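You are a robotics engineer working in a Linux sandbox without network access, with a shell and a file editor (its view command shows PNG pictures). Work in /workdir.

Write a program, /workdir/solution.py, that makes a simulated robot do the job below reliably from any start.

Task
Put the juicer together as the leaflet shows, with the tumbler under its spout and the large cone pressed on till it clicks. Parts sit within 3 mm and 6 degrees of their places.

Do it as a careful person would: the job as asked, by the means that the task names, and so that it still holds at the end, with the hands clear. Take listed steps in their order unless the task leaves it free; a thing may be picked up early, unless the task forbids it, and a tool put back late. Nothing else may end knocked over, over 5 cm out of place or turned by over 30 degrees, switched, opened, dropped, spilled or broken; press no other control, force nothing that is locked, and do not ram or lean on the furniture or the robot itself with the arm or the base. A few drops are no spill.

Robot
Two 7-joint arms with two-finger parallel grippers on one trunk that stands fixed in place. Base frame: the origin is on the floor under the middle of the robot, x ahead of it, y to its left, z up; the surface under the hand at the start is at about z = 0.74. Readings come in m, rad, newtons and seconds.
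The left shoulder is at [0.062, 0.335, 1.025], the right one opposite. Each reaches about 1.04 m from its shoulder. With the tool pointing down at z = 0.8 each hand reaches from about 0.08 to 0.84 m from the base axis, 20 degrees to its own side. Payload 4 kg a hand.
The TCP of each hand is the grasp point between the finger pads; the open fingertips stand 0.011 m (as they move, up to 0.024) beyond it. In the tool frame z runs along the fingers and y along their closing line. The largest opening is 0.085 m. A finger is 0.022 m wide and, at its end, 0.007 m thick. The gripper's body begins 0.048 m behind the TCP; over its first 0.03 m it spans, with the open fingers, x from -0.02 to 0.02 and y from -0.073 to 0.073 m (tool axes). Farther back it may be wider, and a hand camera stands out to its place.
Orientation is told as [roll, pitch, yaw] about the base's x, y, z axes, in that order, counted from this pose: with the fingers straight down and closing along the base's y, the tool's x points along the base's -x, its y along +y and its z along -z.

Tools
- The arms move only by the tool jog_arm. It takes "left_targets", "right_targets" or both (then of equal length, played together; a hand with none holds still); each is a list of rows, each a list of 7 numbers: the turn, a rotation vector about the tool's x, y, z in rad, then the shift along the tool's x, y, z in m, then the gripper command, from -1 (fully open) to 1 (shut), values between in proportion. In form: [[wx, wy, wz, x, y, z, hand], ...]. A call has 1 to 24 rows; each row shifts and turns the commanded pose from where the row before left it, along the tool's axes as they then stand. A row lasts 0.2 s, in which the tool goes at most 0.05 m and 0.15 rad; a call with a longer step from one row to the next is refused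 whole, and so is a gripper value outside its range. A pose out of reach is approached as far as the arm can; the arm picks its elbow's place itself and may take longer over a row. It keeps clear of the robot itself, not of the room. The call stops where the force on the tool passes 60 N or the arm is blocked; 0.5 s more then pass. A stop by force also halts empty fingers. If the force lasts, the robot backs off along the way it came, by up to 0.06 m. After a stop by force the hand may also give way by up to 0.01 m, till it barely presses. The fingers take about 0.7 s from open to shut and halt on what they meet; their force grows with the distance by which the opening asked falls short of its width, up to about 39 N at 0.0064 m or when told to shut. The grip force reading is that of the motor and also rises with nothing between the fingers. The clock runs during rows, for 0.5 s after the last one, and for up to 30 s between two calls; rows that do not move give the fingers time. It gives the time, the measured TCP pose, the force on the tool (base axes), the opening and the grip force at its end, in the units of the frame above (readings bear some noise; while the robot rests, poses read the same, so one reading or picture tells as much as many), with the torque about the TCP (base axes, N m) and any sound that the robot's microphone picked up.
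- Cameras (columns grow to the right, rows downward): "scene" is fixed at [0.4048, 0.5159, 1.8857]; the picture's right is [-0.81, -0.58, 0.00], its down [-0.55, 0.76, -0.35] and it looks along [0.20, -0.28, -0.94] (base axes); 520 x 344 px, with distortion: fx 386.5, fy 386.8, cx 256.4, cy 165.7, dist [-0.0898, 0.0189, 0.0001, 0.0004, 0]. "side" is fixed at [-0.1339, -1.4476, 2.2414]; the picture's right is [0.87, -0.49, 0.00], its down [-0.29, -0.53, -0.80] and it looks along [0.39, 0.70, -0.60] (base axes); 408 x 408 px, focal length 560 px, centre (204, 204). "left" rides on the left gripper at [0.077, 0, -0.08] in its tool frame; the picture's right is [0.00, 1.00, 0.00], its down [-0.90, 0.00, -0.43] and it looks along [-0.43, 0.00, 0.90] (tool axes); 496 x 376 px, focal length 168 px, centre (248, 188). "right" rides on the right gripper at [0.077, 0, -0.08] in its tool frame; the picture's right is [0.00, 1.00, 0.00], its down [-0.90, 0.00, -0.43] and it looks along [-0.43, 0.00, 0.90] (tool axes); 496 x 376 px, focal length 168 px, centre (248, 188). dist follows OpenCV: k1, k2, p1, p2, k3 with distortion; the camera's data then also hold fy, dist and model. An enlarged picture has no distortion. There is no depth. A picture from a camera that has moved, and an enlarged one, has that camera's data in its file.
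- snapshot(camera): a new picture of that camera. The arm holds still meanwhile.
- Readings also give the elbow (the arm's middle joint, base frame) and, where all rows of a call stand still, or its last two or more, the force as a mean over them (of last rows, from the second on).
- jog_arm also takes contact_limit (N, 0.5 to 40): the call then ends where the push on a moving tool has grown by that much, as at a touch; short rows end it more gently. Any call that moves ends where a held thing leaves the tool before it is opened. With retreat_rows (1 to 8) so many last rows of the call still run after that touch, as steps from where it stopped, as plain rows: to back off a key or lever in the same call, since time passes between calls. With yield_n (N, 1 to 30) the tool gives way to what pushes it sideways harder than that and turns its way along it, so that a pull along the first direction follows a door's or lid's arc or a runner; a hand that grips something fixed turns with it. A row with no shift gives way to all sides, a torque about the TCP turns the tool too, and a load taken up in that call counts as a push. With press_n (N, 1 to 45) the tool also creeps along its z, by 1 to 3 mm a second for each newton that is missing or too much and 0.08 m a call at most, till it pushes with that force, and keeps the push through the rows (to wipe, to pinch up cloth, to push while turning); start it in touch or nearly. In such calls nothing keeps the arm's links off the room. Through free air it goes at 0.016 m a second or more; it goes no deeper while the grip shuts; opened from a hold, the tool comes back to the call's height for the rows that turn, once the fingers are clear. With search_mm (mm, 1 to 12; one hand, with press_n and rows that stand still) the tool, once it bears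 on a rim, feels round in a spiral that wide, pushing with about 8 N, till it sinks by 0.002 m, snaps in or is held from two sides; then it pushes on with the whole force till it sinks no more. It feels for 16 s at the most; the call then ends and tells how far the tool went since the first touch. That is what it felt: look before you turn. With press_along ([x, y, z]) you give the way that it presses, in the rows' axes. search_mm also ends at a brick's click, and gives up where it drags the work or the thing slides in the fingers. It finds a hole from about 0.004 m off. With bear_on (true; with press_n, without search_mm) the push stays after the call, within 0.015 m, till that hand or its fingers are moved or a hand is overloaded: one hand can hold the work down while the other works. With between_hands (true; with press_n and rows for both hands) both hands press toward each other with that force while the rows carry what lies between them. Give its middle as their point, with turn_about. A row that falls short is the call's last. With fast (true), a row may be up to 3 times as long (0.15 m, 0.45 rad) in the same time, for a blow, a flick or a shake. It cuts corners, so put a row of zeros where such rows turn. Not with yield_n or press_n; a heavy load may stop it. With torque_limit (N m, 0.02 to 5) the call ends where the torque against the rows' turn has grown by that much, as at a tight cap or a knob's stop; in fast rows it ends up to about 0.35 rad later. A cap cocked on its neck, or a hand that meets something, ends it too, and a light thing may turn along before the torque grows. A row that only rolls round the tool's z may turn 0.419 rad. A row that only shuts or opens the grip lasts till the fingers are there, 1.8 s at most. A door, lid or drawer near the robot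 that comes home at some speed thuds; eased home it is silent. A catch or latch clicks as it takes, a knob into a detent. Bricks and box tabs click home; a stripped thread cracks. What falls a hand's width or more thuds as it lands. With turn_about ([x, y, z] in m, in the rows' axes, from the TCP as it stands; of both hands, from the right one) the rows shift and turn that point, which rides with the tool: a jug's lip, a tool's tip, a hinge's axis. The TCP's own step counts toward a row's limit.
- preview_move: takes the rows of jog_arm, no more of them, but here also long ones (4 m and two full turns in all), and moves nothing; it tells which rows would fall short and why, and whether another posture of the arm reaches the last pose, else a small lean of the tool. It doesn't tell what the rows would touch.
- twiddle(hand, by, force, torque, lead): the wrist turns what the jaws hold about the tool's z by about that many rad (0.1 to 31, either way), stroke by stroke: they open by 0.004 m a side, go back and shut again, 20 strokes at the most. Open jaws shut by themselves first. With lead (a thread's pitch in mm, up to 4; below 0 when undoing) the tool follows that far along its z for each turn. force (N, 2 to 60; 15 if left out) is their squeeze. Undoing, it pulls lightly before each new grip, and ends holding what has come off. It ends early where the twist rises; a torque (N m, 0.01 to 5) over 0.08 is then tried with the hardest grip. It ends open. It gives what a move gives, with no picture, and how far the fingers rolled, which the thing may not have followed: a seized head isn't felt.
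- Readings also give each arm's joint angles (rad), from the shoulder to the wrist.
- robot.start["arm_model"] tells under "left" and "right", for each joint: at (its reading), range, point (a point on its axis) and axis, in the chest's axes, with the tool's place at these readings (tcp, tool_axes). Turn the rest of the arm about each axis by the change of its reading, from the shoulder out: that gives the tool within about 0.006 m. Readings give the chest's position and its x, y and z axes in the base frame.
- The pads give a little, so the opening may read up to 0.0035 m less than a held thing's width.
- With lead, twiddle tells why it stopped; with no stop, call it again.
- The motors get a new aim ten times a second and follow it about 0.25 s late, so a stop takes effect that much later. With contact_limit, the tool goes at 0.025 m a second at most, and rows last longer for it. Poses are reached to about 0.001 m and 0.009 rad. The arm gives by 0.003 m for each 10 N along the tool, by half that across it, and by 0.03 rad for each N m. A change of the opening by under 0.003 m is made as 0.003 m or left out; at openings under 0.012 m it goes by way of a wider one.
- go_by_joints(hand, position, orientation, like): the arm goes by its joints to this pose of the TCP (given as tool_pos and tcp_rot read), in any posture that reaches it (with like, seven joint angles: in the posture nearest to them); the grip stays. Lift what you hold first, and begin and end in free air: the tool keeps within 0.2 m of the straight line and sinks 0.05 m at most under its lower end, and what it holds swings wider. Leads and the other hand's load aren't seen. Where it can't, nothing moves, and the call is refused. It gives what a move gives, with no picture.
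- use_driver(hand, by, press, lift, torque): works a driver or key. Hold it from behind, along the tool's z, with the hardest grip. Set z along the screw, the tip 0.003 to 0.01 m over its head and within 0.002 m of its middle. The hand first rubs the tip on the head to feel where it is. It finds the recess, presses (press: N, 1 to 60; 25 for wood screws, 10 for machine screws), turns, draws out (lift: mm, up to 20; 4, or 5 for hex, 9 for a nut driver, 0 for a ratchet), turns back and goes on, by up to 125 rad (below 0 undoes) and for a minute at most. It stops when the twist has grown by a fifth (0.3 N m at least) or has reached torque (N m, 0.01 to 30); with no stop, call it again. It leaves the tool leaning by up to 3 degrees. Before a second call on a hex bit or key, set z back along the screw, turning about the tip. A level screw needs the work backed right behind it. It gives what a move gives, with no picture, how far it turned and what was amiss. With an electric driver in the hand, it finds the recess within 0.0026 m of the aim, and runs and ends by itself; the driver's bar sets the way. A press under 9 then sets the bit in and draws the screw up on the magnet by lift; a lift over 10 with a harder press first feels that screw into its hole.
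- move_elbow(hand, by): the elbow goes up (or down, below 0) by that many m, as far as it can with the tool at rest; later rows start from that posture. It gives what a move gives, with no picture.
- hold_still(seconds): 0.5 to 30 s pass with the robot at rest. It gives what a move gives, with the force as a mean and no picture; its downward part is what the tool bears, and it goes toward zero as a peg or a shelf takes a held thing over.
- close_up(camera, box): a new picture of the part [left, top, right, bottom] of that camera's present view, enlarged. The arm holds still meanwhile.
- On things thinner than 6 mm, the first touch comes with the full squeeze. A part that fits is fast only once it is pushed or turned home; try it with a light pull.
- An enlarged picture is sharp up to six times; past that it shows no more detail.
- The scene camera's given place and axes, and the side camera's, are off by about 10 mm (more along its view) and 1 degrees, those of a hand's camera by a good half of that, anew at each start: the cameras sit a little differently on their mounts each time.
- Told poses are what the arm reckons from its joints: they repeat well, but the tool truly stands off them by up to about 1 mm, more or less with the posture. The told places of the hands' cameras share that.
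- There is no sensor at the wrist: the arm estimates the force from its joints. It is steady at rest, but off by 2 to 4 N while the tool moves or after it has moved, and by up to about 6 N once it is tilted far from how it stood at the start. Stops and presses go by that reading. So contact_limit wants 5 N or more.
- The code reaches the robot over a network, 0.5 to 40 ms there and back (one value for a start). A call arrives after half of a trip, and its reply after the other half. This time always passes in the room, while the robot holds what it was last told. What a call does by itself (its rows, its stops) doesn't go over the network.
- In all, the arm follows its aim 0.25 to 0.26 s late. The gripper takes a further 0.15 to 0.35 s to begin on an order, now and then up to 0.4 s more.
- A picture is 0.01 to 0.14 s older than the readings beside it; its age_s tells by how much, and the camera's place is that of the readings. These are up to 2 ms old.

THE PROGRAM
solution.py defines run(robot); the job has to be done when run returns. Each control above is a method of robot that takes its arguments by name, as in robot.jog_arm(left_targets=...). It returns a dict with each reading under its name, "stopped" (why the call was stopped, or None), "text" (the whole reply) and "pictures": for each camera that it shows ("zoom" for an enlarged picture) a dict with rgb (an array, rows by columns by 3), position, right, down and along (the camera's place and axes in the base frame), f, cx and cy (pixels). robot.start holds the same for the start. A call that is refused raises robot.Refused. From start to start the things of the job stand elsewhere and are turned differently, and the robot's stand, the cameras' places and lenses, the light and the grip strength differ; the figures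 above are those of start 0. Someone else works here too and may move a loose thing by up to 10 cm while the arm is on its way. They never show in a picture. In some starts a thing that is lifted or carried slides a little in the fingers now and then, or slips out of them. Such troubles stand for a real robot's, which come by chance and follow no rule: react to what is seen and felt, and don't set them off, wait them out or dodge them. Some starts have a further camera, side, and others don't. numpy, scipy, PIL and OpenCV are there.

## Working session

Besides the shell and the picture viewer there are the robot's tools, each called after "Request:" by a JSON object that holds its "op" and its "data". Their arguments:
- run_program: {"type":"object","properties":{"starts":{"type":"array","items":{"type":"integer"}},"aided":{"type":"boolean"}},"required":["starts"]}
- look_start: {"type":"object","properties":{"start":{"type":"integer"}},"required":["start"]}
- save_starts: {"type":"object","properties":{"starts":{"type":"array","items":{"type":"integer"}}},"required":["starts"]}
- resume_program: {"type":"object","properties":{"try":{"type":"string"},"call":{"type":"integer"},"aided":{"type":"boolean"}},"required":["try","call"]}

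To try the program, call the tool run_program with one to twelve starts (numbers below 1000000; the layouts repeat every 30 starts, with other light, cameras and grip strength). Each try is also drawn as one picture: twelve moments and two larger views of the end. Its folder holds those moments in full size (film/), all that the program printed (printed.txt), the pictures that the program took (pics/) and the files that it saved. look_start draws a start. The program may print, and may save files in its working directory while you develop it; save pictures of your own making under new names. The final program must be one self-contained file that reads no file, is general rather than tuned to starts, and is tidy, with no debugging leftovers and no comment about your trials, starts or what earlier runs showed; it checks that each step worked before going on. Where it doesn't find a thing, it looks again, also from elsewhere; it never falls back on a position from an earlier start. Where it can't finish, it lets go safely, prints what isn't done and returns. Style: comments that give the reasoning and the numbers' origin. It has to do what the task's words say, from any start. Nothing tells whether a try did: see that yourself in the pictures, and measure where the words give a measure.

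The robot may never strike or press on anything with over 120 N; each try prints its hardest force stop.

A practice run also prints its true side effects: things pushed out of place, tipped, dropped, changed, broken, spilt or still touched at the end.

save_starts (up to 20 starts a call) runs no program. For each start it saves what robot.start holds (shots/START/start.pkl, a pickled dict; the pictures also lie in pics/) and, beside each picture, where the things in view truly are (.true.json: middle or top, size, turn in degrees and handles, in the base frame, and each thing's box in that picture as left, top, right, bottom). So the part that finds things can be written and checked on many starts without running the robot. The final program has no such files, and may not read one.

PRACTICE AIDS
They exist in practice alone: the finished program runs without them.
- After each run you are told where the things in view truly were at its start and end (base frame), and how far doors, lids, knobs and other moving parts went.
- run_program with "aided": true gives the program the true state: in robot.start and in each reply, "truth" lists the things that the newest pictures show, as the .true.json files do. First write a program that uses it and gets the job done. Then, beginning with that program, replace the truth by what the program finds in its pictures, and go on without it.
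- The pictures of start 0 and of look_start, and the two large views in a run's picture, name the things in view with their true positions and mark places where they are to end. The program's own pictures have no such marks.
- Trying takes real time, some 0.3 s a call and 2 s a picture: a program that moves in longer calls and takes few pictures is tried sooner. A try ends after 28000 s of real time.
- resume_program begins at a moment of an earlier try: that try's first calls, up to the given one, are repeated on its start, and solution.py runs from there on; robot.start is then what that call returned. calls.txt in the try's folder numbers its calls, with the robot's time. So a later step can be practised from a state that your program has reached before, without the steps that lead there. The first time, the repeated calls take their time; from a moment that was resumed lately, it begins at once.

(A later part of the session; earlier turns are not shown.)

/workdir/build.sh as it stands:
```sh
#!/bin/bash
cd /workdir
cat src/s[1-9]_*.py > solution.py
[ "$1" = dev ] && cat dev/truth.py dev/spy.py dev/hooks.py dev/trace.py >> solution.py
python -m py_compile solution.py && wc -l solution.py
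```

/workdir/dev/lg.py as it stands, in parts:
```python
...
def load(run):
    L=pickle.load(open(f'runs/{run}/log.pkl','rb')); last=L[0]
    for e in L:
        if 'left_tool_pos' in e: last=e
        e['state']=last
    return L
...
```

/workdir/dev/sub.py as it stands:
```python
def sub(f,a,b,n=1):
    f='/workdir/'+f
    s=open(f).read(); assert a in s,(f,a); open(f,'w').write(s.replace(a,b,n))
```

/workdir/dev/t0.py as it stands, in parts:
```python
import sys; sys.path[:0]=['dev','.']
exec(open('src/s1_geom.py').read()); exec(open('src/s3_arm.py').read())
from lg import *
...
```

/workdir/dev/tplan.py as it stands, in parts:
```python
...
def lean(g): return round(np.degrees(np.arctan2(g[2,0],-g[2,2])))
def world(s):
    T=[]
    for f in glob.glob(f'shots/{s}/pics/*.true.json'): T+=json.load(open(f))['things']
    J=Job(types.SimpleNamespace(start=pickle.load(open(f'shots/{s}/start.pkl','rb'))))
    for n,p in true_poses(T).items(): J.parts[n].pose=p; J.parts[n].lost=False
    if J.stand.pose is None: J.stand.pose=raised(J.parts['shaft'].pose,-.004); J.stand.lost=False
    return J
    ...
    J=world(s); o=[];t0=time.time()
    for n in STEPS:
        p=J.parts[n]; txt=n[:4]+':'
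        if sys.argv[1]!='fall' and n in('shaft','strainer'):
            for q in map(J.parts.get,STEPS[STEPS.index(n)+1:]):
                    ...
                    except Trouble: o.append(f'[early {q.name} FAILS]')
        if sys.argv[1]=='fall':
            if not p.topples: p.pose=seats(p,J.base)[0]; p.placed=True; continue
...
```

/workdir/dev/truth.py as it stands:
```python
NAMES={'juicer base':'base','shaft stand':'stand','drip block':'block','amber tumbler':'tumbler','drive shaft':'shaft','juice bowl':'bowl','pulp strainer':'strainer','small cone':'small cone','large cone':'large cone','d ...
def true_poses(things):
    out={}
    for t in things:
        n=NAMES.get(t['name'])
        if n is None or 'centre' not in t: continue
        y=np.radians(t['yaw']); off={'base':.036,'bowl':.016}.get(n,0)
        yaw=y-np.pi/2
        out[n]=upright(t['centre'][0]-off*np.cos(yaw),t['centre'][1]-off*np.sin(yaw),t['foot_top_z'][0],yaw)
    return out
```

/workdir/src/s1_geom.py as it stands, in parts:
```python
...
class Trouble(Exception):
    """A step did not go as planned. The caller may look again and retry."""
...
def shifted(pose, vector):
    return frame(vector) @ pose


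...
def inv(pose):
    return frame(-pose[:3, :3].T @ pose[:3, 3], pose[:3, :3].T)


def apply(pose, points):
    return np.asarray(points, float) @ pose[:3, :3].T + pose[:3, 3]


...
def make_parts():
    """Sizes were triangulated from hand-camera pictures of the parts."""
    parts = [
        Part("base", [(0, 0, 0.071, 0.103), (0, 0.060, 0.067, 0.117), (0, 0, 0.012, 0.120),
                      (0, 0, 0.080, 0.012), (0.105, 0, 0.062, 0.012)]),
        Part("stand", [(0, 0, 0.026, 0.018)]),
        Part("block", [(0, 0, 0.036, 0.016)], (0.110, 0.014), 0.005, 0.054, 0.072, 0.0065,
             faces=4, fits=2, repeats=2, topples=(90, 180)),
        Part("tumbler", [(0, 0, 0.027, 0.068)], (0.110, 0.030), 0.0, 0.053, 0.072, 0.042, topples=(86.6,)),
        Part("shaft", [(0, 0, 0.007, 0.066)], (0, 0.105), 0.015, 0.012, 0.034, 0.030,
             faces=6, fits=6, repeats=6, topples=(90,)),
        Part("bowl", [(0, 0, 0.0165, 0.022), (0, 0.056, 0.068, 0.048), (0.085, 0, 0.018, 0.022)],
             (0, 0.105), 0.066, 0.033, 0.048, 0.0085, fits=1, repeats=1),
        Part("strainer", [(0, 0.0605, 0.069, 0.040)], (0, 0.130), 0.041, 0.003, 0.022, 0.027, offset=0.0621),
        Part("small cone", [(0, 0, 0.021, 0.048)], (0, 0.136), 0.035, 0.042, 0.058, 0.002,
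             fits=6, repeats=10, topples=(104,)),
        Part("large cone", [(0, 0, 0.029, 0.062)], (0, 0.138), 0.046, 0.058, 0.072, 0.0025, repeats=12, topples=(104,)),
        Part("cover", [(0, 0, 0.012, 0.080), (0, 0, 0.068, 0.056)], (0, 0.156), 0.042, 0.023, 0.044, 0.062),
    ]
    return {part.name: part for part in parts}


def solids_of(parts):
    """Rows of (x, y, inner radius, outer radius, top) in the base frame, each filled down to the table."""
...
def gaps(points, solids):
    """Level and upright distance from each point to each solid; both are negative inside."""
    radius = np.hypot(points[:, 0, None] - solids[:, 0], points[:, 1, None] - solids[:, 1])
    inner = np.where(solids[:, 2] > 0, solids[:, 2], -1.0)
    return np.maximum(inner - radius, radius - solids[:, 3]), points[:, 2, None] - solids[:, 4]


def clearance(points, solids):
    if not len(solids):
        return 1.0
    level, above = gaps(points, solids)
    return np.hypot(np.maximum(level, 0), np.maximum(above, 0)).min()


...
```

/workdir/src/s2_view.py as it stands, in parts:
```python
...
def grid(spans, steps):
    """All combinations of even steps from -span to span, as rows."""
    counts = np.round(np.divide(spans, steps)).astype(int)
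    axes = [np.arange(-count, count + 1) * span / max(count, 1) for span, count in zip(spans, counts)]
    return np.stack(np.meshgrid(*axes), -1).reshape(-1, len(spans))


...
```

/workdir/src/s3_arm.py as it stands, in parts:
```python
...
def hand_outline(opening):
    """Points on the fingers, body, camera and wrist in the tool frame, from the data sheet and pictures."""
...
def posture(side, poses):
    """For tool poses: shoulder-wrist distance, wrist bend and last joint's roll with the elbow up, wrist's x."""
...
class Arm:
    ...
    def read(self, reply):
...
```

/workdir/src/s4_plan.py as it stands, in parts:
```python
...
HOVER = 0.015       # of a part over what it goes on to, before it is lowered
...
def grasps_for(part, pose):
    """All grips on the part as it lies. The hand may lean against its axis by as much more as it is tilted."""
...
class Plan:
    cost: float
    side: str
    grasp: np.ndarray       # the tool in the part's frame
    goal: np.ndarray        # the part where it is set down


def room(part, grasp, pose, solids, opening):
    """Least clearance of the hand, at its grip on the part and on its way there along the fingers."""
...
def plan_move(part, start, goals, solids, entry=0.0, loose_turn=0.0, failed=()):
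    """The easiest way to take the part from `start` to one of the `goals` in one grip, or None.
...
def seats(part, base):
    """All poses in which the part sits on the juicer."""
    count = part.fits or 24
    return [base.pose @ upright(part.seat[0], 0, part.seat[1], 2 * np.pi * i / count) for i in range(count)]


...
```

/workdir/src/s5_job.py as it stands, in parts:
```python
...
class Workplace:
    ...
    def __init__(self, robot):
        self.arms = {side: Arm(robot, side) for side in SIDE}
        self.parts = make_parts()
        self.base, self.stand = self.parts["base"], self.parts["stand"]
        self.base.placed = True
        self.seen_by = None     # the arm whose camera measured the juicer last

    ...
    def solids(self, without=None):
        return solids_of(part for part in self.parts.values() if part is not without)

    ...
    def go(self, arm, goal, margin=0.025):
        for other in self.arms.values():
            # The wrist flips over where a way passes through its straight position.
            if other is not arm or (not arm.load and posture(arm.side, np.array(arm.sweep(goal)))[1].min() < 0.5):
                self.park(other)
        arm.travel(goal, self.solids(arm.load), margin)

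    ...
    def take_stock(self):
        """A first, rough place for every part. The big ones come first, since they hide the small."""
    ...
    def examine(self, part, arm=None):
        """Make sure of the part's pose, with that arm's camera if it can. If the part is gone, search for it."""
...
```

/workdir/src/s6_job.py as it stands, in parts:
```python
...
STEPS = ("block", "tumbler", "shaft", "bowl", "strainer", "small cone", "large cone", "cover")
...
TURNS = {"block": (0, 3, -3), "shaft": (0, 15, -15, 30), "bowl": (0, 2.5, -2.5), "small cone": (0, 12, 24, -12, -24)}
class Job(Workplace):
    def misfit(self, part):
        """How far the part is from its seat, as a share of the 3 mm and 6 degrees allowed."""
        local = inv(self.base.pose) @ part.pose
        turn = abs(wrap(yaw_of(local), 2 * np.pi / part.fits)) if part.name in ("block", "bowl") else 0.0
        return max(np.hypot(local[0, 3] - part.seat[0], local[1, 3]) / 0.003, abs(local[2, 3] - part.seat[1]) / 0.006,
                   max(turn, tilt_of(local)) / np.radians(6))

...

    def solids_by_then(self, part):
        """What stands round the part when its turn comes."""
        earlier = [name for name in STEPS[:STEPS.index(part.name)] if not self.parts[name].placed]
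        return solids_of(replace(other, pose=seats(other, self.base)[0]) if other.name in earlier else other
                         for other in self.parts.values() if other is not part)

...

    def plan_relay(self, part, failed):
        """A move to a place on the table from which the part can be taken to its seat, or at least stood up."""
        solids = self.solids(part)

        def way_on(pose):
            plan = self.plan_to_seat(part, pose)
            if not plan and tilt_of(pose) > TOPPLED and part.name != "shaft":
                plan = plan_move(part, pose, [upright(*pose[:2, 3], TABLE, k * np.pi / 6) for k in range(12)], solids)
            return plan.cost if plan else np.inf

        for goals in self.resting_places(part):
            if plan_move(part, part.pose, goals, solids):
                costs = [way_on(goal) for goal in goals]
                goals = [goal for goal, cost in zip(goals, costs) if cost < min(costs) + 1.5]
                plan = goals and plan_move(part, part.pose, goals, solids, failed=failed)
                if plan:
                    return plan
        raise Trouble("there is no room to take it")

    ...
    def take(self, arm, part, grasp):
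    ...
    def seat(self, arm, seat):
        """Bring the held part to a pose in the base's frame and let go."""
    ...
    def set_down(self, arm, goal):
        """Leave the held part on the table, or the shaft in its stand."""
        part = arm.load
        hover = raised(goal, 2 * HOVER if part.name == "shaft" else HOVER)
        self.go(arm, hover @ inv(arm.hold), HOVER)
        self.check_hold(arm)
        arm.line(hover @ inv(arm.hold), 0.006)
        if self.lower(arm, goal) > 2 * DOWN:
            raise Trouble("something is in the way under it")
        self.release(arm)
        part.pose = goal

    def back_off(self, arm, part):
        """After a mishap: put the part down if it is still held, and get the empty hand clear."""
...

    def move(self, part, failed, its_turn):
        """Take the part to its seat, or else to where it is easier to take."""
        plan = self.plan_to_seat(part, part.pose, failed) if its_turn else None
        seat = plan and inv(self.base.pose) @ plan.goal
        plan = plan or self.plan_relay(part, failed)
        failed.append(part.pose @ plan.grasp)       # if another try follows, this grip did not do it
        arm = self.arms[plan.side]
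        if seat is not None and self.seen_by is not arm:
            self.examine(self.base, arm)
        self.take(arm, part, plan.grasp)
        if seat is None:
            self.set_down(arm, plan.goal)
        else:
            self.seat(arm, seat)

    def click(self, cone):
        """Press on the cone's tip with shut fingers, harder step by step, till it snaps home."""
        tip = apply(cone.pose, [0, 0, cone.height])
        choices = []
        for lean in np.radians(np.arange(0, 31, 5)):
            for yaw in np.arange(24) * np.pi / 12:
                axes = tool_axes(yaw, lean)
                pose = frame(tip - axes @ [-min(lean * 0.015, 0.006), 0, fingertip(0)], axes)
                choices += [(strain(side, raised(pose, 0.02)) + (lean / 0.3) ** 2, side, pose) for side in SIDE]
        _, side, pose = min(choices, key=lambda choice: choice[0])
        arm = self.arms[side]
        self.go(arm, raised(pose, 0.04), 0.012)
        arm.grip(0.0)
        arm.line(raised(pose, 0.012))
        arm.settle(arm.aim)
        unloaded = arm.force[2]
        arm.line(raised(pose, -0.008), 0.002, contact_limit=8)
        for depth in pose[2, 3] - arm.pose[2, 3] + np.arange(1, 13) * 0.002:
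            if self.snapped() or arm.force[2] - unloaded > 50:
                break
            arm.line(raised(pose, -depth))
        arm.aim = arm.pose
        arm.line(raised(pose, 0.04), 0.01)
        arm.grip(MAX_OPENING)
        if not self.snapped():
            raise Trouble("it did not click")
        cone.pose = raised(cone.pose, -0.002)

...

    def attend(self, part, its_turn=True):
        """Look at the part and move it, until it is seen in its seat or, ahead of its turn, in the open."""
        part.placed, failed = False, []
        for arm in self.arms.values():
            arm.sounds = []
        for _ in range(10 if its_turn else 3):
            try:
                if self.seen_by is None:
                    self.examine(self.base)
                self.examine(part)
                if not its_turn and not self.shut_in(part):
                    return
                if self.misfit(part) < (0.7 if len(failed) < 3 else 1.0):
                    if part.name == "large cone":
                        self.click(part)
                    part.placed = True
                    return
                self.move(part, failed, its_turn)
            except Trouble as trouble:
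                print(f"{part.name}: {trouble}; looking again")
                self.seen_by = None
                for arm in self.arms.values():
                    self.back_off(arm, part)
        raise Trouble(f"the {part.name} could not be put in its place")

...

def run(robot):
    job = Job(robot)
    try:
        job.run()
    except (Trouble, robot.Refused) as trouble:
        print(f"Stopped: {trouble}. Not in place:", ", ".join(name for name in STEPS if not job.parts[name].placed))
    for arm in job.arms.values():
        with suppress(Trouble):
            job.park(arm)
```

```bash
cd /workdir && cat > dev/t17.py <<'E'
import sys; sys.path.insert(0,'dev')
from tplan import *
np.set_printoptions(precision=3,suppress=True)
J=world(7)
p=J.parts['small cone']; G=grasps_for(p,p.pose)
for k in (2,4,5):
    for n in STEPS[:k]: q=J.parts[n]; q.pose=seats(q,J.base)[0]; q.placed=True
    R=np.array([room(p,g,p.pose,J.solids(p),p.opening) for g in G])
    i=np.flatnonzero(R>.001); sp=np.array(posture('left',(p.pose@G)[i])).T; print(k)
    for j in sp[:,0].argsort()[:6]:
        T=p.pose@G[i[j]]; O=hand_outline(p.opening); l,a=gaps(apply(T,O),J.solids(p)); d=np.hypot(np.maximum(l,0),np.maximum(a,0)); u,v=np.unravel_index(d.argmin(),d.shape)
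        print(sp[j],lean(G[i[j]]),R[i[j]].round(4),np.degrees(np.arctan2(-T[1,2],-T[0,2])).round(),O[u],J.solids(p)[v])
print(pickle.load(open('shots/7/start.pkl','rb'))['arm_model']['left'])
E
python dev/t17.py
```

```text
2
[ 0.75   1.349 -1.761  0.806] 45 0.0041 86.0 [ 0.016  0.059 -0.026] [0.671 0.013 0.    0.071 0.843]
[0.751 1.335 1.439 0.804] -40 0.002 86.0 [-0.016 -0.059 -0.026] [0.671 0.013 0.    0.071 0.843]
[ 0.751  1.335 -1.703  0.804] 40 0.002 86.0 [ 0.016  0.059 -0.026] [0.671 0.013 0.    0.071 0.843]
[ 0.752  1.368 -1.817  0.807] 50 0.0052 86.0 [0.    0.036 0.02 ] [0.671 0.013 0.    0.08  0.752]
[ 0.754  1.392 -1.87   0.808] 55 0.0052 86.0 [0.    0.036 0.02 ] [0.671 0.013 0.    0.08  0.752]
[ 0.757  1.419 -1.921  0.81 ] 60 0.0051 86.0 [0.    0.036 0.02 ] [0.671 0.013 0.    0.08  0.752]
4
[ 0.75   1.349 -1.761  0.806] 45 0.0041 86.0 [ 0.016  0.059 -0.026] [0.671 0.013 0.    0.071 0.843]
[0.751 1.335 1.439 0.804] -40 0.002 86.0 [-0.016 -0.059 -0.026] [0.671 0.013 0.    0.071 0.843]
[ 0.751  1.335 -1.703  0.804] 40 0.002 86.0 [ 0.016  0.059 -0.026] [0.671 0.013 0.    0.071 0.843]
[ 0.752  1.368 -1.817  0.807] 50 0.0052 86.0 [0.    0.036 0.02 ] [0.671 0.013 0.    0.08  0.752]
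[ 0.754  1.392 -1.87   0.808] 55 0.0052 86.0 [0.    0.036 0.02 ] [0.671 0.013 0.    0.08  0.752]
[ 0.757  1.419 -1.921  0.81 ] 60 0.0051 86.0 [0.    0.036 0.02 ] [0.671 0.013 0.    0.08  0.752]
5
[ 0.75   1.349 -1.761  0.806] 45 0.0041 86.0 [ 0.016  0.059 -0.026] [0.671 0.013 0.    0.071 0.843]
[0.751 1.335 1.439 0.804] -40 0.002 86.0 [-0.016 -0.059 -0.026] [0.671 0.013 0.    0.071 0.843]
[ 0.751  1.335 -1.703  0.804] 40 0.002 86.0 [ 0.016  0.059 -0.026] [0.671 0.013 0.    0.071 0.843]
[ 0.752  1.368 -1.817  0.807] 50 0.0052 86.0 [0.    0.036 0.02 ] [0.671 0.013 0.    0.08  0.752]
[ 0.754  1.392 -1.87   0.808] 55 0.0052 86.0 [0.    0.036 0.02 ] [0.671 0.013 0.    0.08  0.752]
[ 0.757  1.419 -1.921  0.81 ] 60 0.0051 86.0 [0.    0.036 0.02 ] [0.671 0.013 0.    0.08  0.752]
{'at': [0.10193, 0.33441, -0.55467, 1.34844, 0.17296, 1.50866, 2.50071], 'range': [[-3.05433, 3.05433], [-2.19911, 2.19911], [-3.05433, 3.05433], [0.03491, 2.53073], [-3.05433, 3.05433], [-2.04204, 2.04204], [-3.05433, 3.05433]], 'point': [[0.06, 0.33, -0.1284], [0.0605, 0.3353, 0.0], [0.1299, 0.3347, 0.1987], [0.1949, 0.3226, 0.3985], [0.3577, 0.1928, 0.3863], [0.4422, 0.1293, 0.3795], [0.4417, 0.1292, 0.2121]], 'axis': [[0.0, 0.0, -1.0], [0.1018, 0.9948, 0.0], [0.3266, -0.0334, 0.9446], [0.5815, 0.795, -0.1729], [0.7988, -0.5982, -0.064], [0.5994, 0.8005, -0.0011], [-0.0022, 0.0002, -1.0]], 'slides': [False, False, False, False, False, False, False], 'tcp': [0.4414, 0.1292, 0.07], 'tool_axes': [[-1.0, 0.0019, 0.0022], [0.0019, 1.0, 0.0002], [-0.0022, 0.0002, -1.0]]}
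```

```bash
cd /workdir && python - <<'E'
exec(open('/workdir/dev/sub.py').read())
sub('src/s1_geom.py','''[(0, 0, 0.071, 0.103), (0, 0.060, 0.067, 0.117), (0, 0, 0.012, 0.120),
                      (0, 0, 0.080, 0.012), (0.105, 0, 0.062, 0.012)]),''','''[(0, 0, 0.012, 0.120), (0, 0, 0.071, 0.103), (0, 0.060, 0.067, 0.117),
                      (0, 0, 0.080, 0.012), (0.105, 0, 0.062, 0.012)], (0, 0), 0.0, 0.023, 0.044, 0.107),''')
sub('src/s4_plan.py','''    goal: np.ndarray        # the part where it is set down
''','''    goal: np.ndarray        # the part where it is set down
    seat: np.ndarray = None     # the same in the base's frame, if it is on the juicer
''')
f='src/s6_job.py'
s=open(f).read()
a=s.index('    def solids_by_then'); b=s.index('    def plan_relay')
s=s[:a]+'''    def workable(self, base_pose):
        """Whether a hand will reach each part and its seat, with the juicer there and built up that far."""
        scene = {**self.parts, "base": replace(self.base, pose=base_pose)}
        for name in STEPS:
            part = scene.pop(name)
            solids, goals = solids_of(scene.values()), seats(part, scene["base"])
            if part.pose is not None and not plan_move(part, part.pose, [part.pose], solids + [0, 0, 0, 0.003, 0.003]):
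                return False
            if not plan_move(part, goals[0], goals[:1], solids, part.entry):
                return False
            scene[name] = replace(part, pose=goals[0])
        return True

    def plan_room(self, failed):
        """If the juicer would shut a part in, the least shift of its base that frees it; else None."""
        solids, hull = self.solids(self.base), apply(self.base.pose, self.base.hull())
        for shift in sorted(grid([0.12, 0.12, 0], 0.015), key=np.linalg.norm):
            goal = shifted(self.base.pose, shift)
            free = all(clearance(hull + share * shift, solids) > 0.005 for share in (0.5, 1))
            if (free or not shift.any()) and self.workable(goal):
                return plan_move(self.base, self.base.pose, [goal], solids, failed=failed) if shift.any() else None
        return None

    def plan_to_seat(self, part, start, failed=()):
        loose_turn = np.radians(min(TURNS.get(part.name, [0])))
        plan = plan_move(part, start, seats(part, self.base), self.solids(part), part.entry, loose_turn, failed)
        return plan and replace(plan, seat=inv(self.base.pose) @ plan.goal)

'''+s[b:]
a=s.index('    def move('); b=s.index('    def click')
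s=s[:a]+'''    def next_move(self, part, failed):
        """What to do with the part as it was just seen; None if it is where it belongs."""
        if part is self.base:
            return self.plan_room(failed) if len(failed) < 3 else None
        if self.misfit(part) < (0.7 if len(failed) < 3 else 1.0):
            return None
        return self.plan_to_seat(part, part.pose, failed) or self.plan_relay(part, failed)

    def move(self, part, plan):
        arm = self.arms[plan.side]
        if plan.seat is not None and self.seen_by is not arm:
            self.examine(self.base, arm)    # the two arms' reckonings differ by a millimetre or two
        self.take(arm, part, plan.grasp)
        if plan.seat is None:
            self.set_down(arm, plan.goal)
        else:
            self.seat(arm, plan.seat)

'''+s[b:]
a=s.index('    def attend('); b=s.index('def run(robot)')
s=s[:a]+'''    def attend(self, part):
        """Look at the part and move it, until it is seen where it belongs."""
        part.placed, failed = False, []
        for arm in self.arms.values():
            arm.sounds = []
        for _ in range(10):
            try:
                if self.seen_by is None and part is not self.base:
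                    self.examine(self.base)
                self.examine(part)
                plan = self.next_move(part, failed)
                if plan is None:
                    if part.name == "large cone":
                        self.click(part)
                    part.placed = True
                    return
                failed.append(part.pose @ plan.grasp)       # if there is a next round, this grip did not do it
                self.move(part, plan)
            except Trouble as trouble:
                print(f"{part.name}: {trouble}; looking again")
                self.seen_by = None
                for arm in self.arms.values():
                    self.back_off(arm, part)
        raise Trouble(f"the {part.name} could not be put in its place")

    def run(self):
        self.take_stock()
        # The tumbler is the only part that nothing holds, so it gets another look at the end.
        for name in ("base", *STEPS, "tumbler"):
            self.attend(self.parts[name])


'''+s[b:]
s=s.replace('''        self.go(arm, hover @ inv(arm.hold), HOVER)
''','''        self.go(arm, hover @ inv(arm.hold), 0.003 if part is self.base else HOVER)
''')
open(f,'w').write(s)
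sub('src/s5_job.py','        self.base.placed = True\n','')
s=open('dev/tplan.py').read()
a=s.index("        if sys.argv[1]!='fall'"); b=s.index("        if sys.argv[1]=='fall'")
s=s[:a]+s[b:]
s=s.replace("    for n in STEPS:\n","    pl=J.plan_room([])\n    if pl: o.append(f'early {((pl.goal-J.base.pose)[:2,3]*1e3).round()} {pl.side} {lean(pl.grasp)}'); J.base.pose=pl.goal\n    for n in STEPS:\n",1)
open('dev/tplan.py','w').write(s)
E
./build.sh; python dev/tplan.py up | grep -E 'early|NONE|>'; ./build.sh dev
```

```text
1426 solution.py
1 bloc:l15/0.8 tumb:r0/0.0 shaf:r15/0.4 bowl:l10/0.2>l30/2.3 stra:r30/2.2 smal:r15/0.4 larg:r15/0.5 cove:l30/1.6 1.2
7 early [  0. -15.] left 10 bloc:l15/0.5 tumb:l0/0.0 shaf:l15/0.5 bowl:l15/0.6 stra:r30/2.3 smal:l50/5.3>l15/0.4 larg:r15/0.5 cove:l20/0.7 2.1
12 bloc:l0/0.1>r35/4.2 tumb:r0/0.0 shaf:r5/0.0 bowl:l10/0.3 stra:r0/1.1 smal:l0/0.0 larg:r-10/0.4 cove:l10/0.3 3.9
1525 solution.py
```

```bash
cd /workdir && python - <<'E'
exec(open('/workdir/dev/sub.py').read())
f='src/s6_job.py'
sub(f,'def workable(self, base_pose):','def workable(self, base_pose, margin):')
sub(f,'''            if part.pose is not None and not plan_move(part, part.pose, [part.pose], solids + [0, 0, 0, 0.003, 0.003]):
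''','''            juicer = np.linalg.norm(solids[:, :2] - base_pose[:2, 3], axis=1, keepdims=True) < 0.01
            if not part.lost and not plan_move(part, part.pose, [part.pose], solids + juicer * [0, 0, 0, margin, margin]):
''')
sub(f,'''            free = all(clearance(hull + share * shift, solids) > 0.005 for share in (0.5, 1))
            if (free or not shift.any()) and self.workable(goal):
                return plan_move(self.base, self.base.pose, [goal], solids, failed=failed) if shift.any() else None
''','''            if all(clearance(hull + share * shift, solids) > 0.005 for share in (0.5, 1)) and self.workable(goal, 0.02):
                return plan_move(self.base, self.base.pose, [goal], solids, failed=failed)
''')
sub(f,'''        """If the juicer would shut a part in, the least shift of its base that frees it; else None."""
''','''        """The least shift of the base that leaves the hands good room; None if there is none."""
''')
sub(f,'return self.plan_room(failed) if len(failed) < 3 else None','return None if len(failed) > 2 or self.workable(part.pose, 0.003) else self.plan_room(failed)')
sub('dev/tplan.py','pl=J.plan_room([])','pl=J.next_move(J.base,[])')
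E
./build.sh; python dev/tplan.py up | grep -E 'early|NONE|>'; ./build.sh dev
```

```text
1426 solution.py
1 bloc:l15/0.8 tumb:r0/0.0 shaf:r15/0.4 bowl:l10/0.2>l30/2.3 stra:r30/2.2 smal:r15/0.4 larg:r15/0.5 cove:l30/1.6 1.3
7 early [-15. -30.] left 10 bloc:l-10/0.5 tumb:l0/0.0 shaf:r10/0.3 bowl:l15/0.6 stra:r30/2.3 smal:l25/2.3 larg:r10/0.3 cove:l20/0.6 8.6
12 bloc:l0/0.1>r35/4.2 tumb:r0/0.0 shaf:r5/0.0 bowl:l10/0.3 stra:r0/1.1 smal:l0/0.0 larg:r-10/0.4 cove:l10/0.3 3.8
1525 solution.py
```

Request:
{"op": "run_program", "data": {"starts": [0,1,3,4,7,8,9,10,11,12,13,17], "aided": true}}

```text
start 0: the program ran to its end; ended at 994 s after 457 calls; force stops 0; side effects: none; picture: runs/016_start0/film.png
truly, at the start (base frame, m): juicer base middle [0.512, 0.249, 0.8], turned -129.0 degrees; drip block middle [0.554, 0.512, 0.748], turned 106.0 degrees; amber tumbler middle [0.511, 0.037, 0.774], turned 72.0 degrees; drive shaft middle [0.703, -0.175, 0.777], turned -106.0 degrees; juice bowl middle [0.771, 0.332, 0.764], turned -113.0 degrees; pulp strainer middle [0.922, -0.063, 0.76], turned 162.0 degrees; small cone middle [0.734, 0.052, 0.764], turned -164.0 degrees; dust cover middle [0.761, 0.569, 0.78], turned 136.0 degrees; large cone middle [0.623, 0.053, 0.771], turned 48.0 degrees; shaft stand middle [0.703, -0.175, 0.749], turned -106.0 degrees
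truly, at the end (base frame, m): juicer base middle [0.573, 0.25, 0.8], turned -128.0 degrees; drip block middle [0.515, 0.295, 0.762], turned -128.0 degrees; amber tumbler middle [0.514, 0.294, 0.804], turned 94.0 degrees; drive shaft middle [0.703, -0.175, 0.777], turned -106.0 degrees; juice bowl middle [0.771, 0.332, 0.764], turned -113.0 degrees; pulp strainer middle [0.922, -0.063, 0.76], turned 162.0 degrees; small cone middle [0.734, 0.052, 0.764], turned -164.0 degrees; dust cover middle [0.761, 0.569, 0.78], turned 136.0 degrees; large cone middle [0.623, 0.053, 0.771], turned 48.0 degrees
block: it slipped out of the fingers; looking again
shaft: the right arm did not arrive: it fell short; looking again
shaft: the right arm did not arrive: it fell short; looking again
shaft: the right arm did not arrive: it fell short; looking again
shaft: the right arm did not arrive: it fell short; looking again
shaft: the right arm did not arrive: it fell short; looking again
shaft: the right arm did not arrive: it fell short; looking again
shaft: the right arm did not arrive: it fell short; looking again
shaft: the right arm did not arrive: it fell short; looking again
shaft: the right arm did not arrive: it fell short; looking again
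shaft: the right arm did not arrive: it fell short; looking again
Stopped: the shaft could not be put in its place. Not in place: shaft, bowl, strainer, small cone, large cone, cover

start 1: the program ran to its end; ended at 938 s after 440 calls; force stops 0; side effects: none; picture: runs/016_start1/film.png
truly, at the start (base frame, m): juicer base middle [0.677, -0.091, 0.8], turned -91.0 degrees; drip block middle [0.446, 0.046, 0.748], turned -11.0 degrees; amber tumbler middle [0.447, -0.048, 0.774], turned -117.0 degrees; drive shaft middle [0.497, -0.259, 0.777], turned -96.0 degrees; juice bowl middle [0.738, 0.116, 0.764], turned 73.0 degrees; pulp strainer middle [0.881, -0.283, 0.76], turned -82.0 degrees; small cone middle [0.475, 0.165, 0.764], turned 135.0 degrees; dust cover middle [0.611, 0.326, 0.78], turned 20.0 degrees; large cone middle [0.63, -0.37, 0.771], turned -132.0 degrees; shaft stand middle [0.497, -0.259, 0.749], turned -96.0 degrees
truly, at the end (base frame, m): juicer base middle [0.677, -0.091, 0.8], turned -91.0 degrees; drip block middle [0.602, -0.09, 0.762], turned 89.0 degrees; amber tumbler middle [0.603, -0.09, 0.804], turned -133.0 degrees; drive shaft middle [0.497, -0.259, 0.777], turned -96.0 degrees; juice bowl middle [0.738, 0.116, 0.764], turned 73.0 degrees; pulp strainer middle [0.881, -0.283, 0.76], turned -82.0 degrees; small cone middle [0.559, 0.154, 0.764], turned 137.0 degrees; dust cover middle [0.611, 0.326, 0.78], turned 20.0 degrees; large cone middle [0.63, -0.37, 0.771], turned -132.0 degrees; shaft stand middle [0.497, -0.259, 0.749], turned -96.0 degrees
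shaft: the right arm did not arrive: it fell short; looking again
shaft: the right arm did not arrive: it fell short; looking again
shaft: the right arm did not arrive: it fell short; looking again
shaft: the right arm did not arrive: it fell short; looking again
shaft: the right arm did not arrive: it fell short; looking again
shaft: the right arm did not arrive: it fell short; looking again
shaft: the right arm did not arrive: it fell short; looking again
shaft: the right arm did not arrive: it fell short; looking again
shaft: the right arm did not arrive: it fell short; looking again
shaft: the right arm did not arrive: it fell short; looking again
Stopped: the shaft could not be put in its place. Not in place: shaft, bowl, strainer, small cone, large cone, cover

start 3: the program ran to its end; ended at 1465 s after 650 calls; force stops 0; side effects: none; picture: runs/016_start3/film.png
truly, at the start (base frame, m): juicer base middle [0.637, 0.072, 0.8], turned -84.0 degrees; drip block middle [0.412, 0.211, 0.748], turned -5.0 degrees; amber tumbler middle [0.522, 0.183, 0.774], turned -80.0 degrees; drive shaft middle [0.491, -0.056, 0.777], turned -85.0 degrees; juice bowl middle [0.686, 0.285, 0.764], turned -109.0 degrees; pulp strainer middle [0.802, -0.114, 0.76], turned -113.0 degrees; small cone middle [0.407, 0.315, 0.764], turned 86.0 degrees; dust cover middle [0.683, 0.463, 0.78], turned -92.0 degrees; large cone middle [0.645, -0.248, 0.771], turned 86.0 degrees; shaft stand middle [0.491, -0.056, 0.749], turned -85.0 degrees
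truly, at the end (base frame, m): juicer base middle [0.637, 0.072, 0.8], turned -84.0 degrees; drip block middle [0.564, 0.063, 0.762], turned -84.0 degrees; amber tumbler middle [0.564, 0.062, 0.804], turned -88.0 degrees; drive shaft middle [0.673, 0.076, 0.878], turned -83.0 degrees; juice bowl middle [0.658, 0.074, 0.869], turned -84.0 degrees; pulp strainer middle [0.673, 0.076, 0.89], turned -90.0 degrees; small cone middle [0.407, 0.315, 0.764], turned 86.0 degrees; dust cover middle [0.683, 0.463, 0.78], turned -92.0 degrees; large cone middle [0.645, -0.248, 0.771], turned 86.0 degrees
shaft: the right arm did not arrive: it fell short; looking again
shaft: the right arm did not arrive: it fell short; looking again
strainer: the right arm did not arrive: it fell short; looking again
strainer: the right arm did not arrive: it fell short; looking again
  return _methods._mean(a, axis=axis, dtype=dtype,
  ret = um.true_divide(
strainer: the right arm did not arrive: it fell short; looking again
strainer: the right arm did not arrive: it fell short; looking again
strainer: the right arm did not arrive: it fell short; looking again
strainer: the right arm did not arrive: it fell short; looking again
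strainer: the right arm did not arrive: it fell short; looking again
strainer: the right arm did not arrive: it fell short; looking again
strainer: the right arm did not arrive: it fell short; looking again
Stopped: the strainer could not be put in its place. Not in place: strainer, small cone, large cone, cover

start 4: the program ran to its end; ended at 906 s after 435 calls; force stops 0; side effects: none; picture: runs/016_start4/film.png
truly, at the start (base frame, m): juicer base middle [0.622, -0.004, 0.8], turned -93.0 degrees; drip block middle [0.429, 0.0, 0.748], turned -79.0 degrees; amber tumbler middle [0.602, -0.164, 0.774], turned -102.0 degrees; drive shaft middle [0.612, -0.325, 0.777], turned -94.0 degrees; juice bowl middle [0.692, 0.183, 0.764], turned -120.0 degrees; pulp strainer middle [0.744, -0.191, 0.76], turned -12.0 degrees; small cone middle [0.434, 0.227, 0.764], turned -104.0 degrees; dust cover middle [0.687, 0.392, 0.78], turned 24.0 degrees; large cone middle [0.44, -0.209, 0.771], turned -162.0 degrees; shaft stand middle [0.612, -0.325, 0.749], turned -94.0 degrees
truly, at the end (base frame, m): juicer base middle [0.622, -0.004, 0.8], turned -93.0 degrees; drip block middle [0.548, 0.001, 0.762], turned 87.0 degrees; amber tumbler middle [0.549, 0.001, 0.804], turned -91.0 degrees; drive shaft middle [0.612, -0.325, 0.777], turned -94.0 degrees; juice bowl middle [0.692, 0.183, 0.764], turned -120.0 degrees; pulp strainer middle [0.744, -0.191, 0.76], turned -12.0 degrees; small cone middle [0.434, 0.227, 0.764], turned -104.0 degrees; dust cover middle [0.687, 0.392, 0.78], turned 24.0 degrees; large cone middle [0.44, -0.209, 0.771], turned -162.0 degrees; shaft stand middle [0.612, -0.325, 0.749], turned -94.0 degrees
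shaft: the right arm did not arrive: it fell short; looking again
shaft: the right arm did not arrive: it fell short; looking again
shaft: the right arm did not arrive: it fell short; looking again
shaft: the right arm did not arrive: it fell short; looking again
shaft: the right arm did not arrive: it fell short; looking again
shaft: the right arm did not arrive: it fell short; looking again
shaft: the right arm did not arrive: it fell short; looking again
shaft: the right arm did not arrive: it fell short; looking again
shaft: the right arm did not arrive: it fell short; looking again
shaft: the right arm did not arrive: it fell short; looking again
Stopped: the shaft could not be put in its place. Not in place: shaft, bowl, strainer, small cone, large cone, cover

start 7: the program ran to its end; ended at 1310 s after 477 calls; force stops 0; side effects: none; picture: runs/016_start7/film.png
truly, at the start (base frame, m): juicer base middle [0.635, 0.012, 0.8], turned -89.0 degrees; drip block middle [0.488, -0.141, 0.748], turned 83.0 degrees; amber tumbler middle [0.377, -0.208, 0.774], turned -152.0 degrees; drive shaft middle [0.537, -0.219, 0.777], turned -102.0 degrees; juice bowl middle [0.657, 0.223, 0.764], turned -98.0 degrees; pulp strainer middle [0.863, -0.103, 0.76], turned -83.0 degrees; small cone middle [0.79, 0.035, 0.764], turned -79.0 degrees; dust cover middle [0.616, 0.426, 0.78], turned -128.0 degrees; large cone middle [0.643, -0.292, 0.771], turned -40.0 degrees; shaft stand middle [0.537, -0.219, 0.749], turned -102.0 degrees
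truly, at the end (base frame, m): juicer base middle [0.613, -0.006, 0.8], turned -85.0 degrees; drip block middle [0.539, -0.013, 0.762], turned 95.0 degrees; amber tumbler middle [0.54, -0.011, 0.804], turned -132.0 degrees; drive shaft middle [0.532, -0.22, 0.777], turned -99.0 degrees; juice bowl middle [0.657, 0.223, 0.764], turned -98.0 degrees; pulp strainer middle [0.863, -0.103, 0.76], turned -83.0 degrees; small cone middle [0.79, 0.035, 0.764], turned -79.0 degrees; dust cover middle [0.616, 0.426, 0.78], turned -128.0 degrees; large cone middle [0.643, -0.292, 0.771], turned -40.0 degrees; shaft stand middle [0.537, -0.219, 0.749], turned -102.0 degrees
base: it slipped out of the fingers; looking again
shaft: it is not between the fingers; looking again
shaft: it is not between the fingers; looking again
shaft: the right arm did not arrive: it fell short; looking again
shaft: there is no room to take it; looking again
shaft: the right arm did not arrive: it fell short; looking again
shaft: there is no room to take it; looking again
shaft: the right arm did not arrive: it fell short; looking again
shaft: there is no room to take it; looking again
shaft: the right arm did not arrive: it fell short; looking again
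shaft: there is no room to take it; looking again
Stopped: the shaft could not be put in its place. Not in place: shaft, bowl, strainer, small cone, large cone, cover

start 8: the program ran to its end; ended at 1454 s after 618 calls; force stops 0; side effects: none; picture: runs/016_start8/film.png
truly, at the start (base frame, m): juicer base middle [0.683, 0.139, 0.8], turned -88.0 degrees; drip block middle [0.433, 0.408, 0.748], turned 3.0 degrees; amber tumbler middle [0.536, -0.212, 0.774], turned 105.0 degrees; drive shaft middle [0.587, -0.027, 0.777], turned -88.0 degrees; juice bowl middle [0.701, 0.325, 0.764], turned -111.0 degrees; pulp strainer middle [0.786, -0.123, 0.76], turned 57.0 degrees; small cone middle [0.452, 0.164, 0.764], turned -18.0 degrees; dust cover middle [0.686, 0.549, 0.78], turned 173.0 degrees; large cone middle [0.73, -0.334, 0.771], turned 122.0 degrees; shaft stand middle [0.587, -0.027, 0.749], turned -88.0 degrees
truly, at the end (base frame, m): juicer base middle [0.683, 0.139, 0.8], turned -88.0 degrees; drip block middle [0.609, 0.137, 0.762], turned -88.0 degrees; amber tumbler middle [0.609, 0.136, 0.804], turned 137.0 degrees; drive shaft middle [0.719, 0.14, 0.878], turned -88.0 degrees; juice bowl middle [0.703, 0.14, 0.869], turned -88.0 degrees; pulp strainer middle [0.718, 0.14, 0.89], turned 60.0 degrees; small cone middle [0.452, 0.164, 0.764], turned -18.0 degrees; dust cover middle [0.686, 0.549, 0.78], turned 173.0 degrees; large cone middle [0.73, -0.334, 0.771], turned 122.0 degrees
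shaft: the right arm did not arrive: it fell short; looking again
strainer: the right arm did not arrive: it fell short; looking again
strainer: the right arm did not arrive: it fell short; looking again
strainer: the right arm did not arrive: it fell short; looking again
strainer: the right arm did not arrive: it fell short; looking again
strainer: the right arm did not arrive: it fell short; looking again
strainer: the right arm did not arrive: it fell short; looking again
strainer: the right arm did not arrive: it fell short; looking again
strainer: the right arm did not arrive: it fell short; looking again
strainer: the right arm did not arrive: it fell short; looking again
Stopped: the strainer could not be put in its place. Not in place: strainer, small cone, large cone, cover

start 9: the program ran to its end; ended at 859 s after 413 calls; force stops 0; side effects: none; picture: runs/016_start9/film.png
truly, at the start (base frame, m): juicer base middle [0.609, 0.11, 0.8], turned -92.0 degrees; drip block middle [0.47, 0.245, 0.748], turned -57.0 degrees; amber tumbler middle [0.784, 0.133, 0.774], turned 26.0 degrees; drive shaft middle [0.63, -0.077, 0.777], turned -85.0 degrees; juice bowl middle [0.694, 0.297, 0.764], turned -114.0 degrees; pulp strainer middle [0.773, -0.132, 0.76], turned -82.0 degrees; small cone middle [0.442, 0.388, 0.764], turned 31.0 degrees; dust cover middle [0.631, 0.538, 0.78], turned -178.0 degrees; large cone middle [0.459, -0.145, 0.771], turned -73.0 degrees; shaft stand middle [0.63, -0.077, 0.749], turned -85.0 degrees
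truly, at the end (base frame, m): juicer base middle [0.609, 0.11, 0.8], turned -92.0 degrees; drip block middle [0.535, 0.112, 0.762], turned -92.0 degrees; amber tumbler middle [0.534, 0.113, 0.804], turned 55.0 degrees; drive shaft middle [0.63, -0.077, 0.777], turned -85.0 degrees; juice bowl middle [0.694, 0.297, 0.764], turned -114.0 degrees; pulp strainer middle [0.773, -0.132, 0.76], turned -82.0 degrees; small cone middle [0.442, 0.388, 0.764], turned 31.0 degrees; dust cover middle [0.631, 0.538, 0.78], turned -178.0 degrees; large cone middle [0.459, -0.145, 0.771], turned -73.0 degrees
shaft: the right arm did not arrive: it fell short; looking again
shaft: the right arm did not arrive: it fell short; looking again
shaft: the right arm did not arrive: it fell short; looking again
shaft: the right arm did not arrive: it fell short; looking again
shaft: the right arm did not arrive: it fell short; looking again
shaft: the right arm did not arrive: it fell short; looking again
shaft: the right arm did not arrive: it fell short; looking again
shaft: the right arm did not arrive: it fell short; looking again
shaft: the right arm did not arrive: it fell short; looking again
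shaft: the right arm did not arrive: it fell short; looking again
Stopped: the shaft could not be put in its place. Not in place: shaft, bowl, strainer, small cone, large cone, cover

start 10: the program ran to its end; ended at 939 s after 430 calls; force stops 0; side effects: none; picture: runs/016_start10/film.png
truly, at the start (base frame, m): juicer base middle [0.64, 0.121, 0.8], turned -94.0 degrees; drip block middle [0.395, 0.303, 0.748], turned -81.0 degrees; amber tumbler middle [0.719, -0.303, 0.774], turned -108.0 degrees; drive shaft middle [0.409, 0.006, 0.777], turned -132.0 degrees; juice bowl middle [0.688, 0.324, 0.764], turned -111.0 degrees; pulp strainer middle [0.723, -0.124, 0.76], turned 29.0 degrees; small cone middle [0.427, 0.393, 0.764], turned 131.0 degrees; dust cover middle [0.687, 0.56, 0.78], turned -93.0 degrees; large cone middle [0.407, -0.18, 0.771], turned 158.0 degrees; shaft stand middle [0.409, 0.006, 0.749], turned -132.0 degrees
truly, at the end (base frame, m): juicer base middle [0.549, 0.108, 0.8], turned -93.0 degrees; drip block middle [0.474, 0.111, 0.762], turned -92.0 degrees; amber tumbler middle [0.474, 0.112, 0.804], turned -66.0 degrees; drive shaft middle [0.409, 0.006, 0.777], turned -132.0 degrees; juice bowl middle [0.688, 0.324, 0.764], turned -111.0 degrees; pulp strainer middle [0.723, -0.124, 0.76], turned 29.0 degrees; small cone middle [0.427, 0.393, 0.764], turned 131.0 degrees; dust cover middle [0.687, 0.56, 0.78], turned -93.0 degrees; large cone middle [0.407, -0.18, 0.771], turned 158.0 degrees
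shaft: the right arm did not arrive: it fell short; looking again
shaft: the right arm did not arrive: it fell short; looking again
shaft: the right arm did not arrive: it fell short; looking again
shaft: the right arm did not arrive: it fell short; looking again
shaft: the right arm did not arrive: it fell short; looking again
shaft: the right arm did not arrive: it fell short; looking again
shaft: the right arm did not arrive: it fell short; looking again
shaft: the right arm did not arrive: it fell short; looking again
shaft: the right arm did not arrive: it fell short; looking again
shaft: the right arm did not arrive: it fell short; looking again
Stopped: the shaft could not be put in its place. Not in place: shaft, bowl, strainer, small cone, large cone, cover

start 11: the program ran to its end; ended at 863 s after 423 calls; force stops 0; side effects: none; picture: runs/016_start11/film.png
truly, at the start (base frame, m): juicer base middle [0.648, 0.09, 0.8], turned -89.0 degrees; drip block middle [0.466, 0.177, 0.748], turned 118.0 degrees; amber tumbler middle [0.365, 0.07, 0.774], turned -140.0 degrees; drive shaft middle [0.521, -0.15, 0.777], turned -110.0 degrees; juice bowl middle [0.7, 0.278, 0.764], turned -111.0 degrees; pulp strainer middle [0.7, -0.108, 0.76], turned -98.0 degrees; small cone middle [0.428, 0.371, 0.764], turned -82.0 degrees; dust cover middle [0.623, 0.561, 0.78], turned -73.0 degrees; large cone middle [0.486, -0.242, 0.771], turned -174.0 degrees; shaft stand middle [0.521, -0.15, 0.749], turned -110.0 degrees
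truly, at the end (base frame, m): juicer base middle [0.648, 0.09, 0.8], turned -89.0 degrees; drip block middle [0.574, 0.089, 0.762], turned 91.0 degrees; amber tumbler middle [0.574, 0.089, 0.804], turned -123.0 degrees; drive shaft middle [0.521, -0.15, 0.777], turned -110.0 degrees; juice bowl middle [0.7, 0.278, 0.764], turned -111.0 degrees; pulp strainer middle [0.7, -0.108, 0.76], turned -98.0 degrees; small cone middle [0.428, 0.371, 0.764], turned -82.0 degrees; dust cover middle [0.623, 0.561, 0.78], turned -73.0 degrees; large cone middle [0.486, -0.242, 0.771], turned -174.0 degrees
shaft: the right arm did not arrive: it fell short; looking again
shaft: the right arm did not arrive: it fell short; looking again
shaft: the right arm did not arrive: it fell short; looking again
shaft: the right arm did not arrive: it fell short; looking again
shaft: the right arm did not arrive: it fell short; looking again
shaft: the right arm did not arrive: it fell short; looking again
shaft: the right arm did not arrive: it fell short; looking again
shaft: the right arm did not arrive: it fell short; looking again
shaft: the right arm did not arrive: it fell short; looking again
shaft: the right arm did not arrive: it fell short; looking again
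Stopped: the shaft could not be put in its place. Not in place: shaft, bowl, strainer, small cone, large cone, cover

start 12: the program ran to its end; ended at 1427 s after 593 calls; force stops 0; side effects: none; picture: runs/016_start12/film.png
truly, at the start (base frame, m): juicer base middle [0.469, 0.124, 0.8], turned -109.0 degrees; drip block middle [0.623, 0.391, 0.748], turned 121.0 degrees; amber tumbler middle [0.57, -0.111, 0.774], turned -89.0 degrees; drive shaft middle [0.563, -0.305, 0.777], turned -84.0 degrees; juice bowl middle [0.726, 0.172, 0.764], turned -118.0 degrees; pulp strainer middle [0.721, -0.292, 0.76], turned 145.0 degrees; small cone middle [0.533, 0.365, 0.764], turned -89.0 degrees; dust cover middle [0.766, 0.398, 0.78], turned -81.0 degrees; large cone middle [0.407, -0.349, 0.771], turned -154.0 degrees; shaft stand middle [0.563, -0.305, 0.749], turned -84.0 degrees
truly, at the end (base frame, m): juicer base middle [0.469, 0.124, 0.8], turned -109.0 degrees; drip block middle [0.4, 0.149, 0.762], turned 71.0 degrees; amber tumbler middle [0.399, 0.149, 0.804], turned -63.0 degrees; drive shaft middle [0.503, 0.113, 0.878], turned -49.0 degrees; juice bowl middle [0.489, 0.118, 0.869], turned -109.0 degrees; pulp strainer middle [0.503, 0.113, 0.89], turned -173.0 degrees; small cone middle [0.533, 0.365, 0.764], turned -89.0 degrees; dust cover middle [0.766, 0.398, 0.78], turned -81.0 degrees; large cone middle [0.407, -0.349, 0.771], turned -154.0 degrees; shaft stand middle [0.563, -0.305, 0.749], turned -84.0 degrees
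block: it slipped out of the fingers; looking again
strainer: the right arm did not arrive: it fell short; looking again
strainer: the right arm did not arrive: it fell short; looking again
strainer: the right arm did not arrive: it fell short; looking again
strainer: the right arm did not arrive: it fell short; looking again
strainer: the right arm did not arrive: it fell short; looking again
strainer: the right arm did not arrive: it fell short; looking again
strainer: the right arm did not arrive: it fell short; looking again
strainer: the right arm did not arrive: it fell short; looking again
strainer: the right arm did not arrive: it fell short; looking again
Stopped: the strainer could not be put in its place. Not in place: strainer, small cone, large cone, cover

start 13: the program ran to its end; ended at 911 s after 432 calls; force stops 0; side effects: none; picture: runs/016_start13/film.png
truly, at the start (base frame, m): juicer base middle [0.623, -0.068, 0.8], turned -94.0 degrees; drip block middle [0.463, 0.247, 0.748], turned -83.0 degrees; amber tumbler middle [0.449, 0.02, 0.774], turned -10.0 degrees; drive shaft middle [0.526, -0.245, 0.777], turned -109.0 degrees; juice bowl middle [0.689, 0.124, 0.764], turned -113.0 degrees; pulp strainer middle [0.696, -0.294, 0.76], turned 49.0 degrees; small cone middle [0.552, 0.177, 0.764], turned -6.0 degrees; dust cover middle [0.73, 0.343, 0.78], turned -70.0 degrees; large cone middle [0.497, -0.405, 0.771], turned 33.0 degrees; shaft stand middle [0.526, -0.245, 0.749], turned -109.0 degrees
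truly, at the end (base frame, m): juicer base middle [0.623, -0.068, 0.8], turned -94.0 degrees; drip block middle [0.549, -0.063, 0.762], turned -95.0 degrees; amber tumbler middle [0.55, -0.063, 0.804], turned -14.0 degrees; drive shaft middle [0.526, -0.245, 0.777], turned -109.0 degrees; juice bowl middle [0.689, 0.124, 0.764], turned -113.0 degrees; pulp strainer middle [0.696, -0.294, 0.76], turned 49.0 degrees; small cone middle [0.552, 0.177, 0.764], turned -6.0 degrees; dust cover middle [0.73, 0.343, 0.78], turned -70.0 degrees; large cone middle [0.497, -0.405, 0.771], turned 33.0 degrees; shaft stand middle [0.526, -0.245, 0.749], turned -109.0 degrees
shaft: the right arm did not arrive: it fell short; looking again
shaft: the right arm did not arrive: it fell short; looking again
shaft: the right arm did not arrive: it fell short; looking again
shaft: the right arm did not arrive: it fell short; looking again
shaft: the right arm did not arrive: it fell short; looking again
shaft: the right arm did not arrive: it fell short; looking again
shaft: the right arm did not arrive: it fell short; looking again
shaft: the right arm did not arrive: it fell short; looking again
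shaft: the right arm did not arrive: it fell short; looking again
shaft: the right arm did not arrive: it fell short; looking again
Stopped: the shaft could not be put in its place. Not in place: shaft, bowl, strainer, small cone, large cone, cover

start 17: the program ran to its end; ended at 2025 s after 875 calls; force stops 0; side effects: none; picture: runs/016_start17/film.png
truly, at the start (base frame, m): juicer base middle [0.654, -0.105, 0.8], turned -122.0 degrees; drip block middle [0.587, 0.108, 0.748], turned -33.0 degrees; amber tumbler middle [0.456, -0.033, 0.774], turned -121.0 degrees; drive shaft middle [0.51, -0.262, 0.777], turned -122.0 degrees; juice bowl middle [0.766, 0.131, 0.764], turned -121.0 degrees; pulp strainer middle [0.677, -0.42, 0.76], turned -41.0 degrees; small cone middle [0.71, 0.332, 0.764], turned -77.0 degrees; dust cover middle [0.587, 0.355, 0.78], turned 177.0 degrees; large cone middle [0.477, -0.389, 0.771], turned -120.0 degrees; shaft stand middle [0.51, -0.262, 0.749], turned -122.0 degrees
truly, at the end (base frame, m): juicer base middle [0.654, -0.105, 0.8], turned -122.0 degrees; drip block middle [0.591, -0.066, 0.762], turned -122.0 degrees; amber tumbler middle [0.592, -0.066, 0.804], turned -138.0 degrees; drive shaft middle [0.685, -0.124, 0.878], turned -122.0 degrees; juice bowl middle [0.671, -0.115, 0.869], turned -122.0 degrees; pulp strainer middle [0.686, -0.124, 0.89], turned -13.0 degrees; small cone middle [0.71, 0.332, 0.764], turned -77.0 degrees; dust cover middle [0.587, 0.355, 0.78], turned 177.0 degrees; large cone middle [0.477, -0.389, 0.771], turned -120.0 degrees; shaft stand middle [0.51, -0.262, 0.749], turned -122.0 degrees
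shaft: the right arm did not arrive: it fell short; looking again
shaft: the right arm did not arrive: it fell short; looking again
shaft: the right arm did not arrive: it fell short; looking again
shaft: the right arm did not arrive: it fell short; looking again
shaft: the right arm did not arrive: it fell short; looking again
shaft: the right arm did not arrive: it fell short; looking again
shaft: the right arm did not arrive: it fell short; looking again
shaft: the right arm did not arrive: it fell short; looking again
strainer: the right arm did not arrive: it fell short; looking again
strainer: the right arm did not arrive: it fell short; looking again
strainer: the right arm did not arrive: it fell short; looking again
strainer: the right arm did not arrive: it fell short; looking again
strainer: the right arm did not arrive: it fell short; looking again
strainer: the right arm did not arrive: it fell short; looking again
strainer: the right arm did not arrive: it fell short; looking again
strainer: the right arm did not arrive: it fell short; looking again
strainer: the right arm did not arrive: it fell short; looking again
Stopped: the strainer could not be put in its place. Not in place: strainer, small cone, large cone, cover
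```

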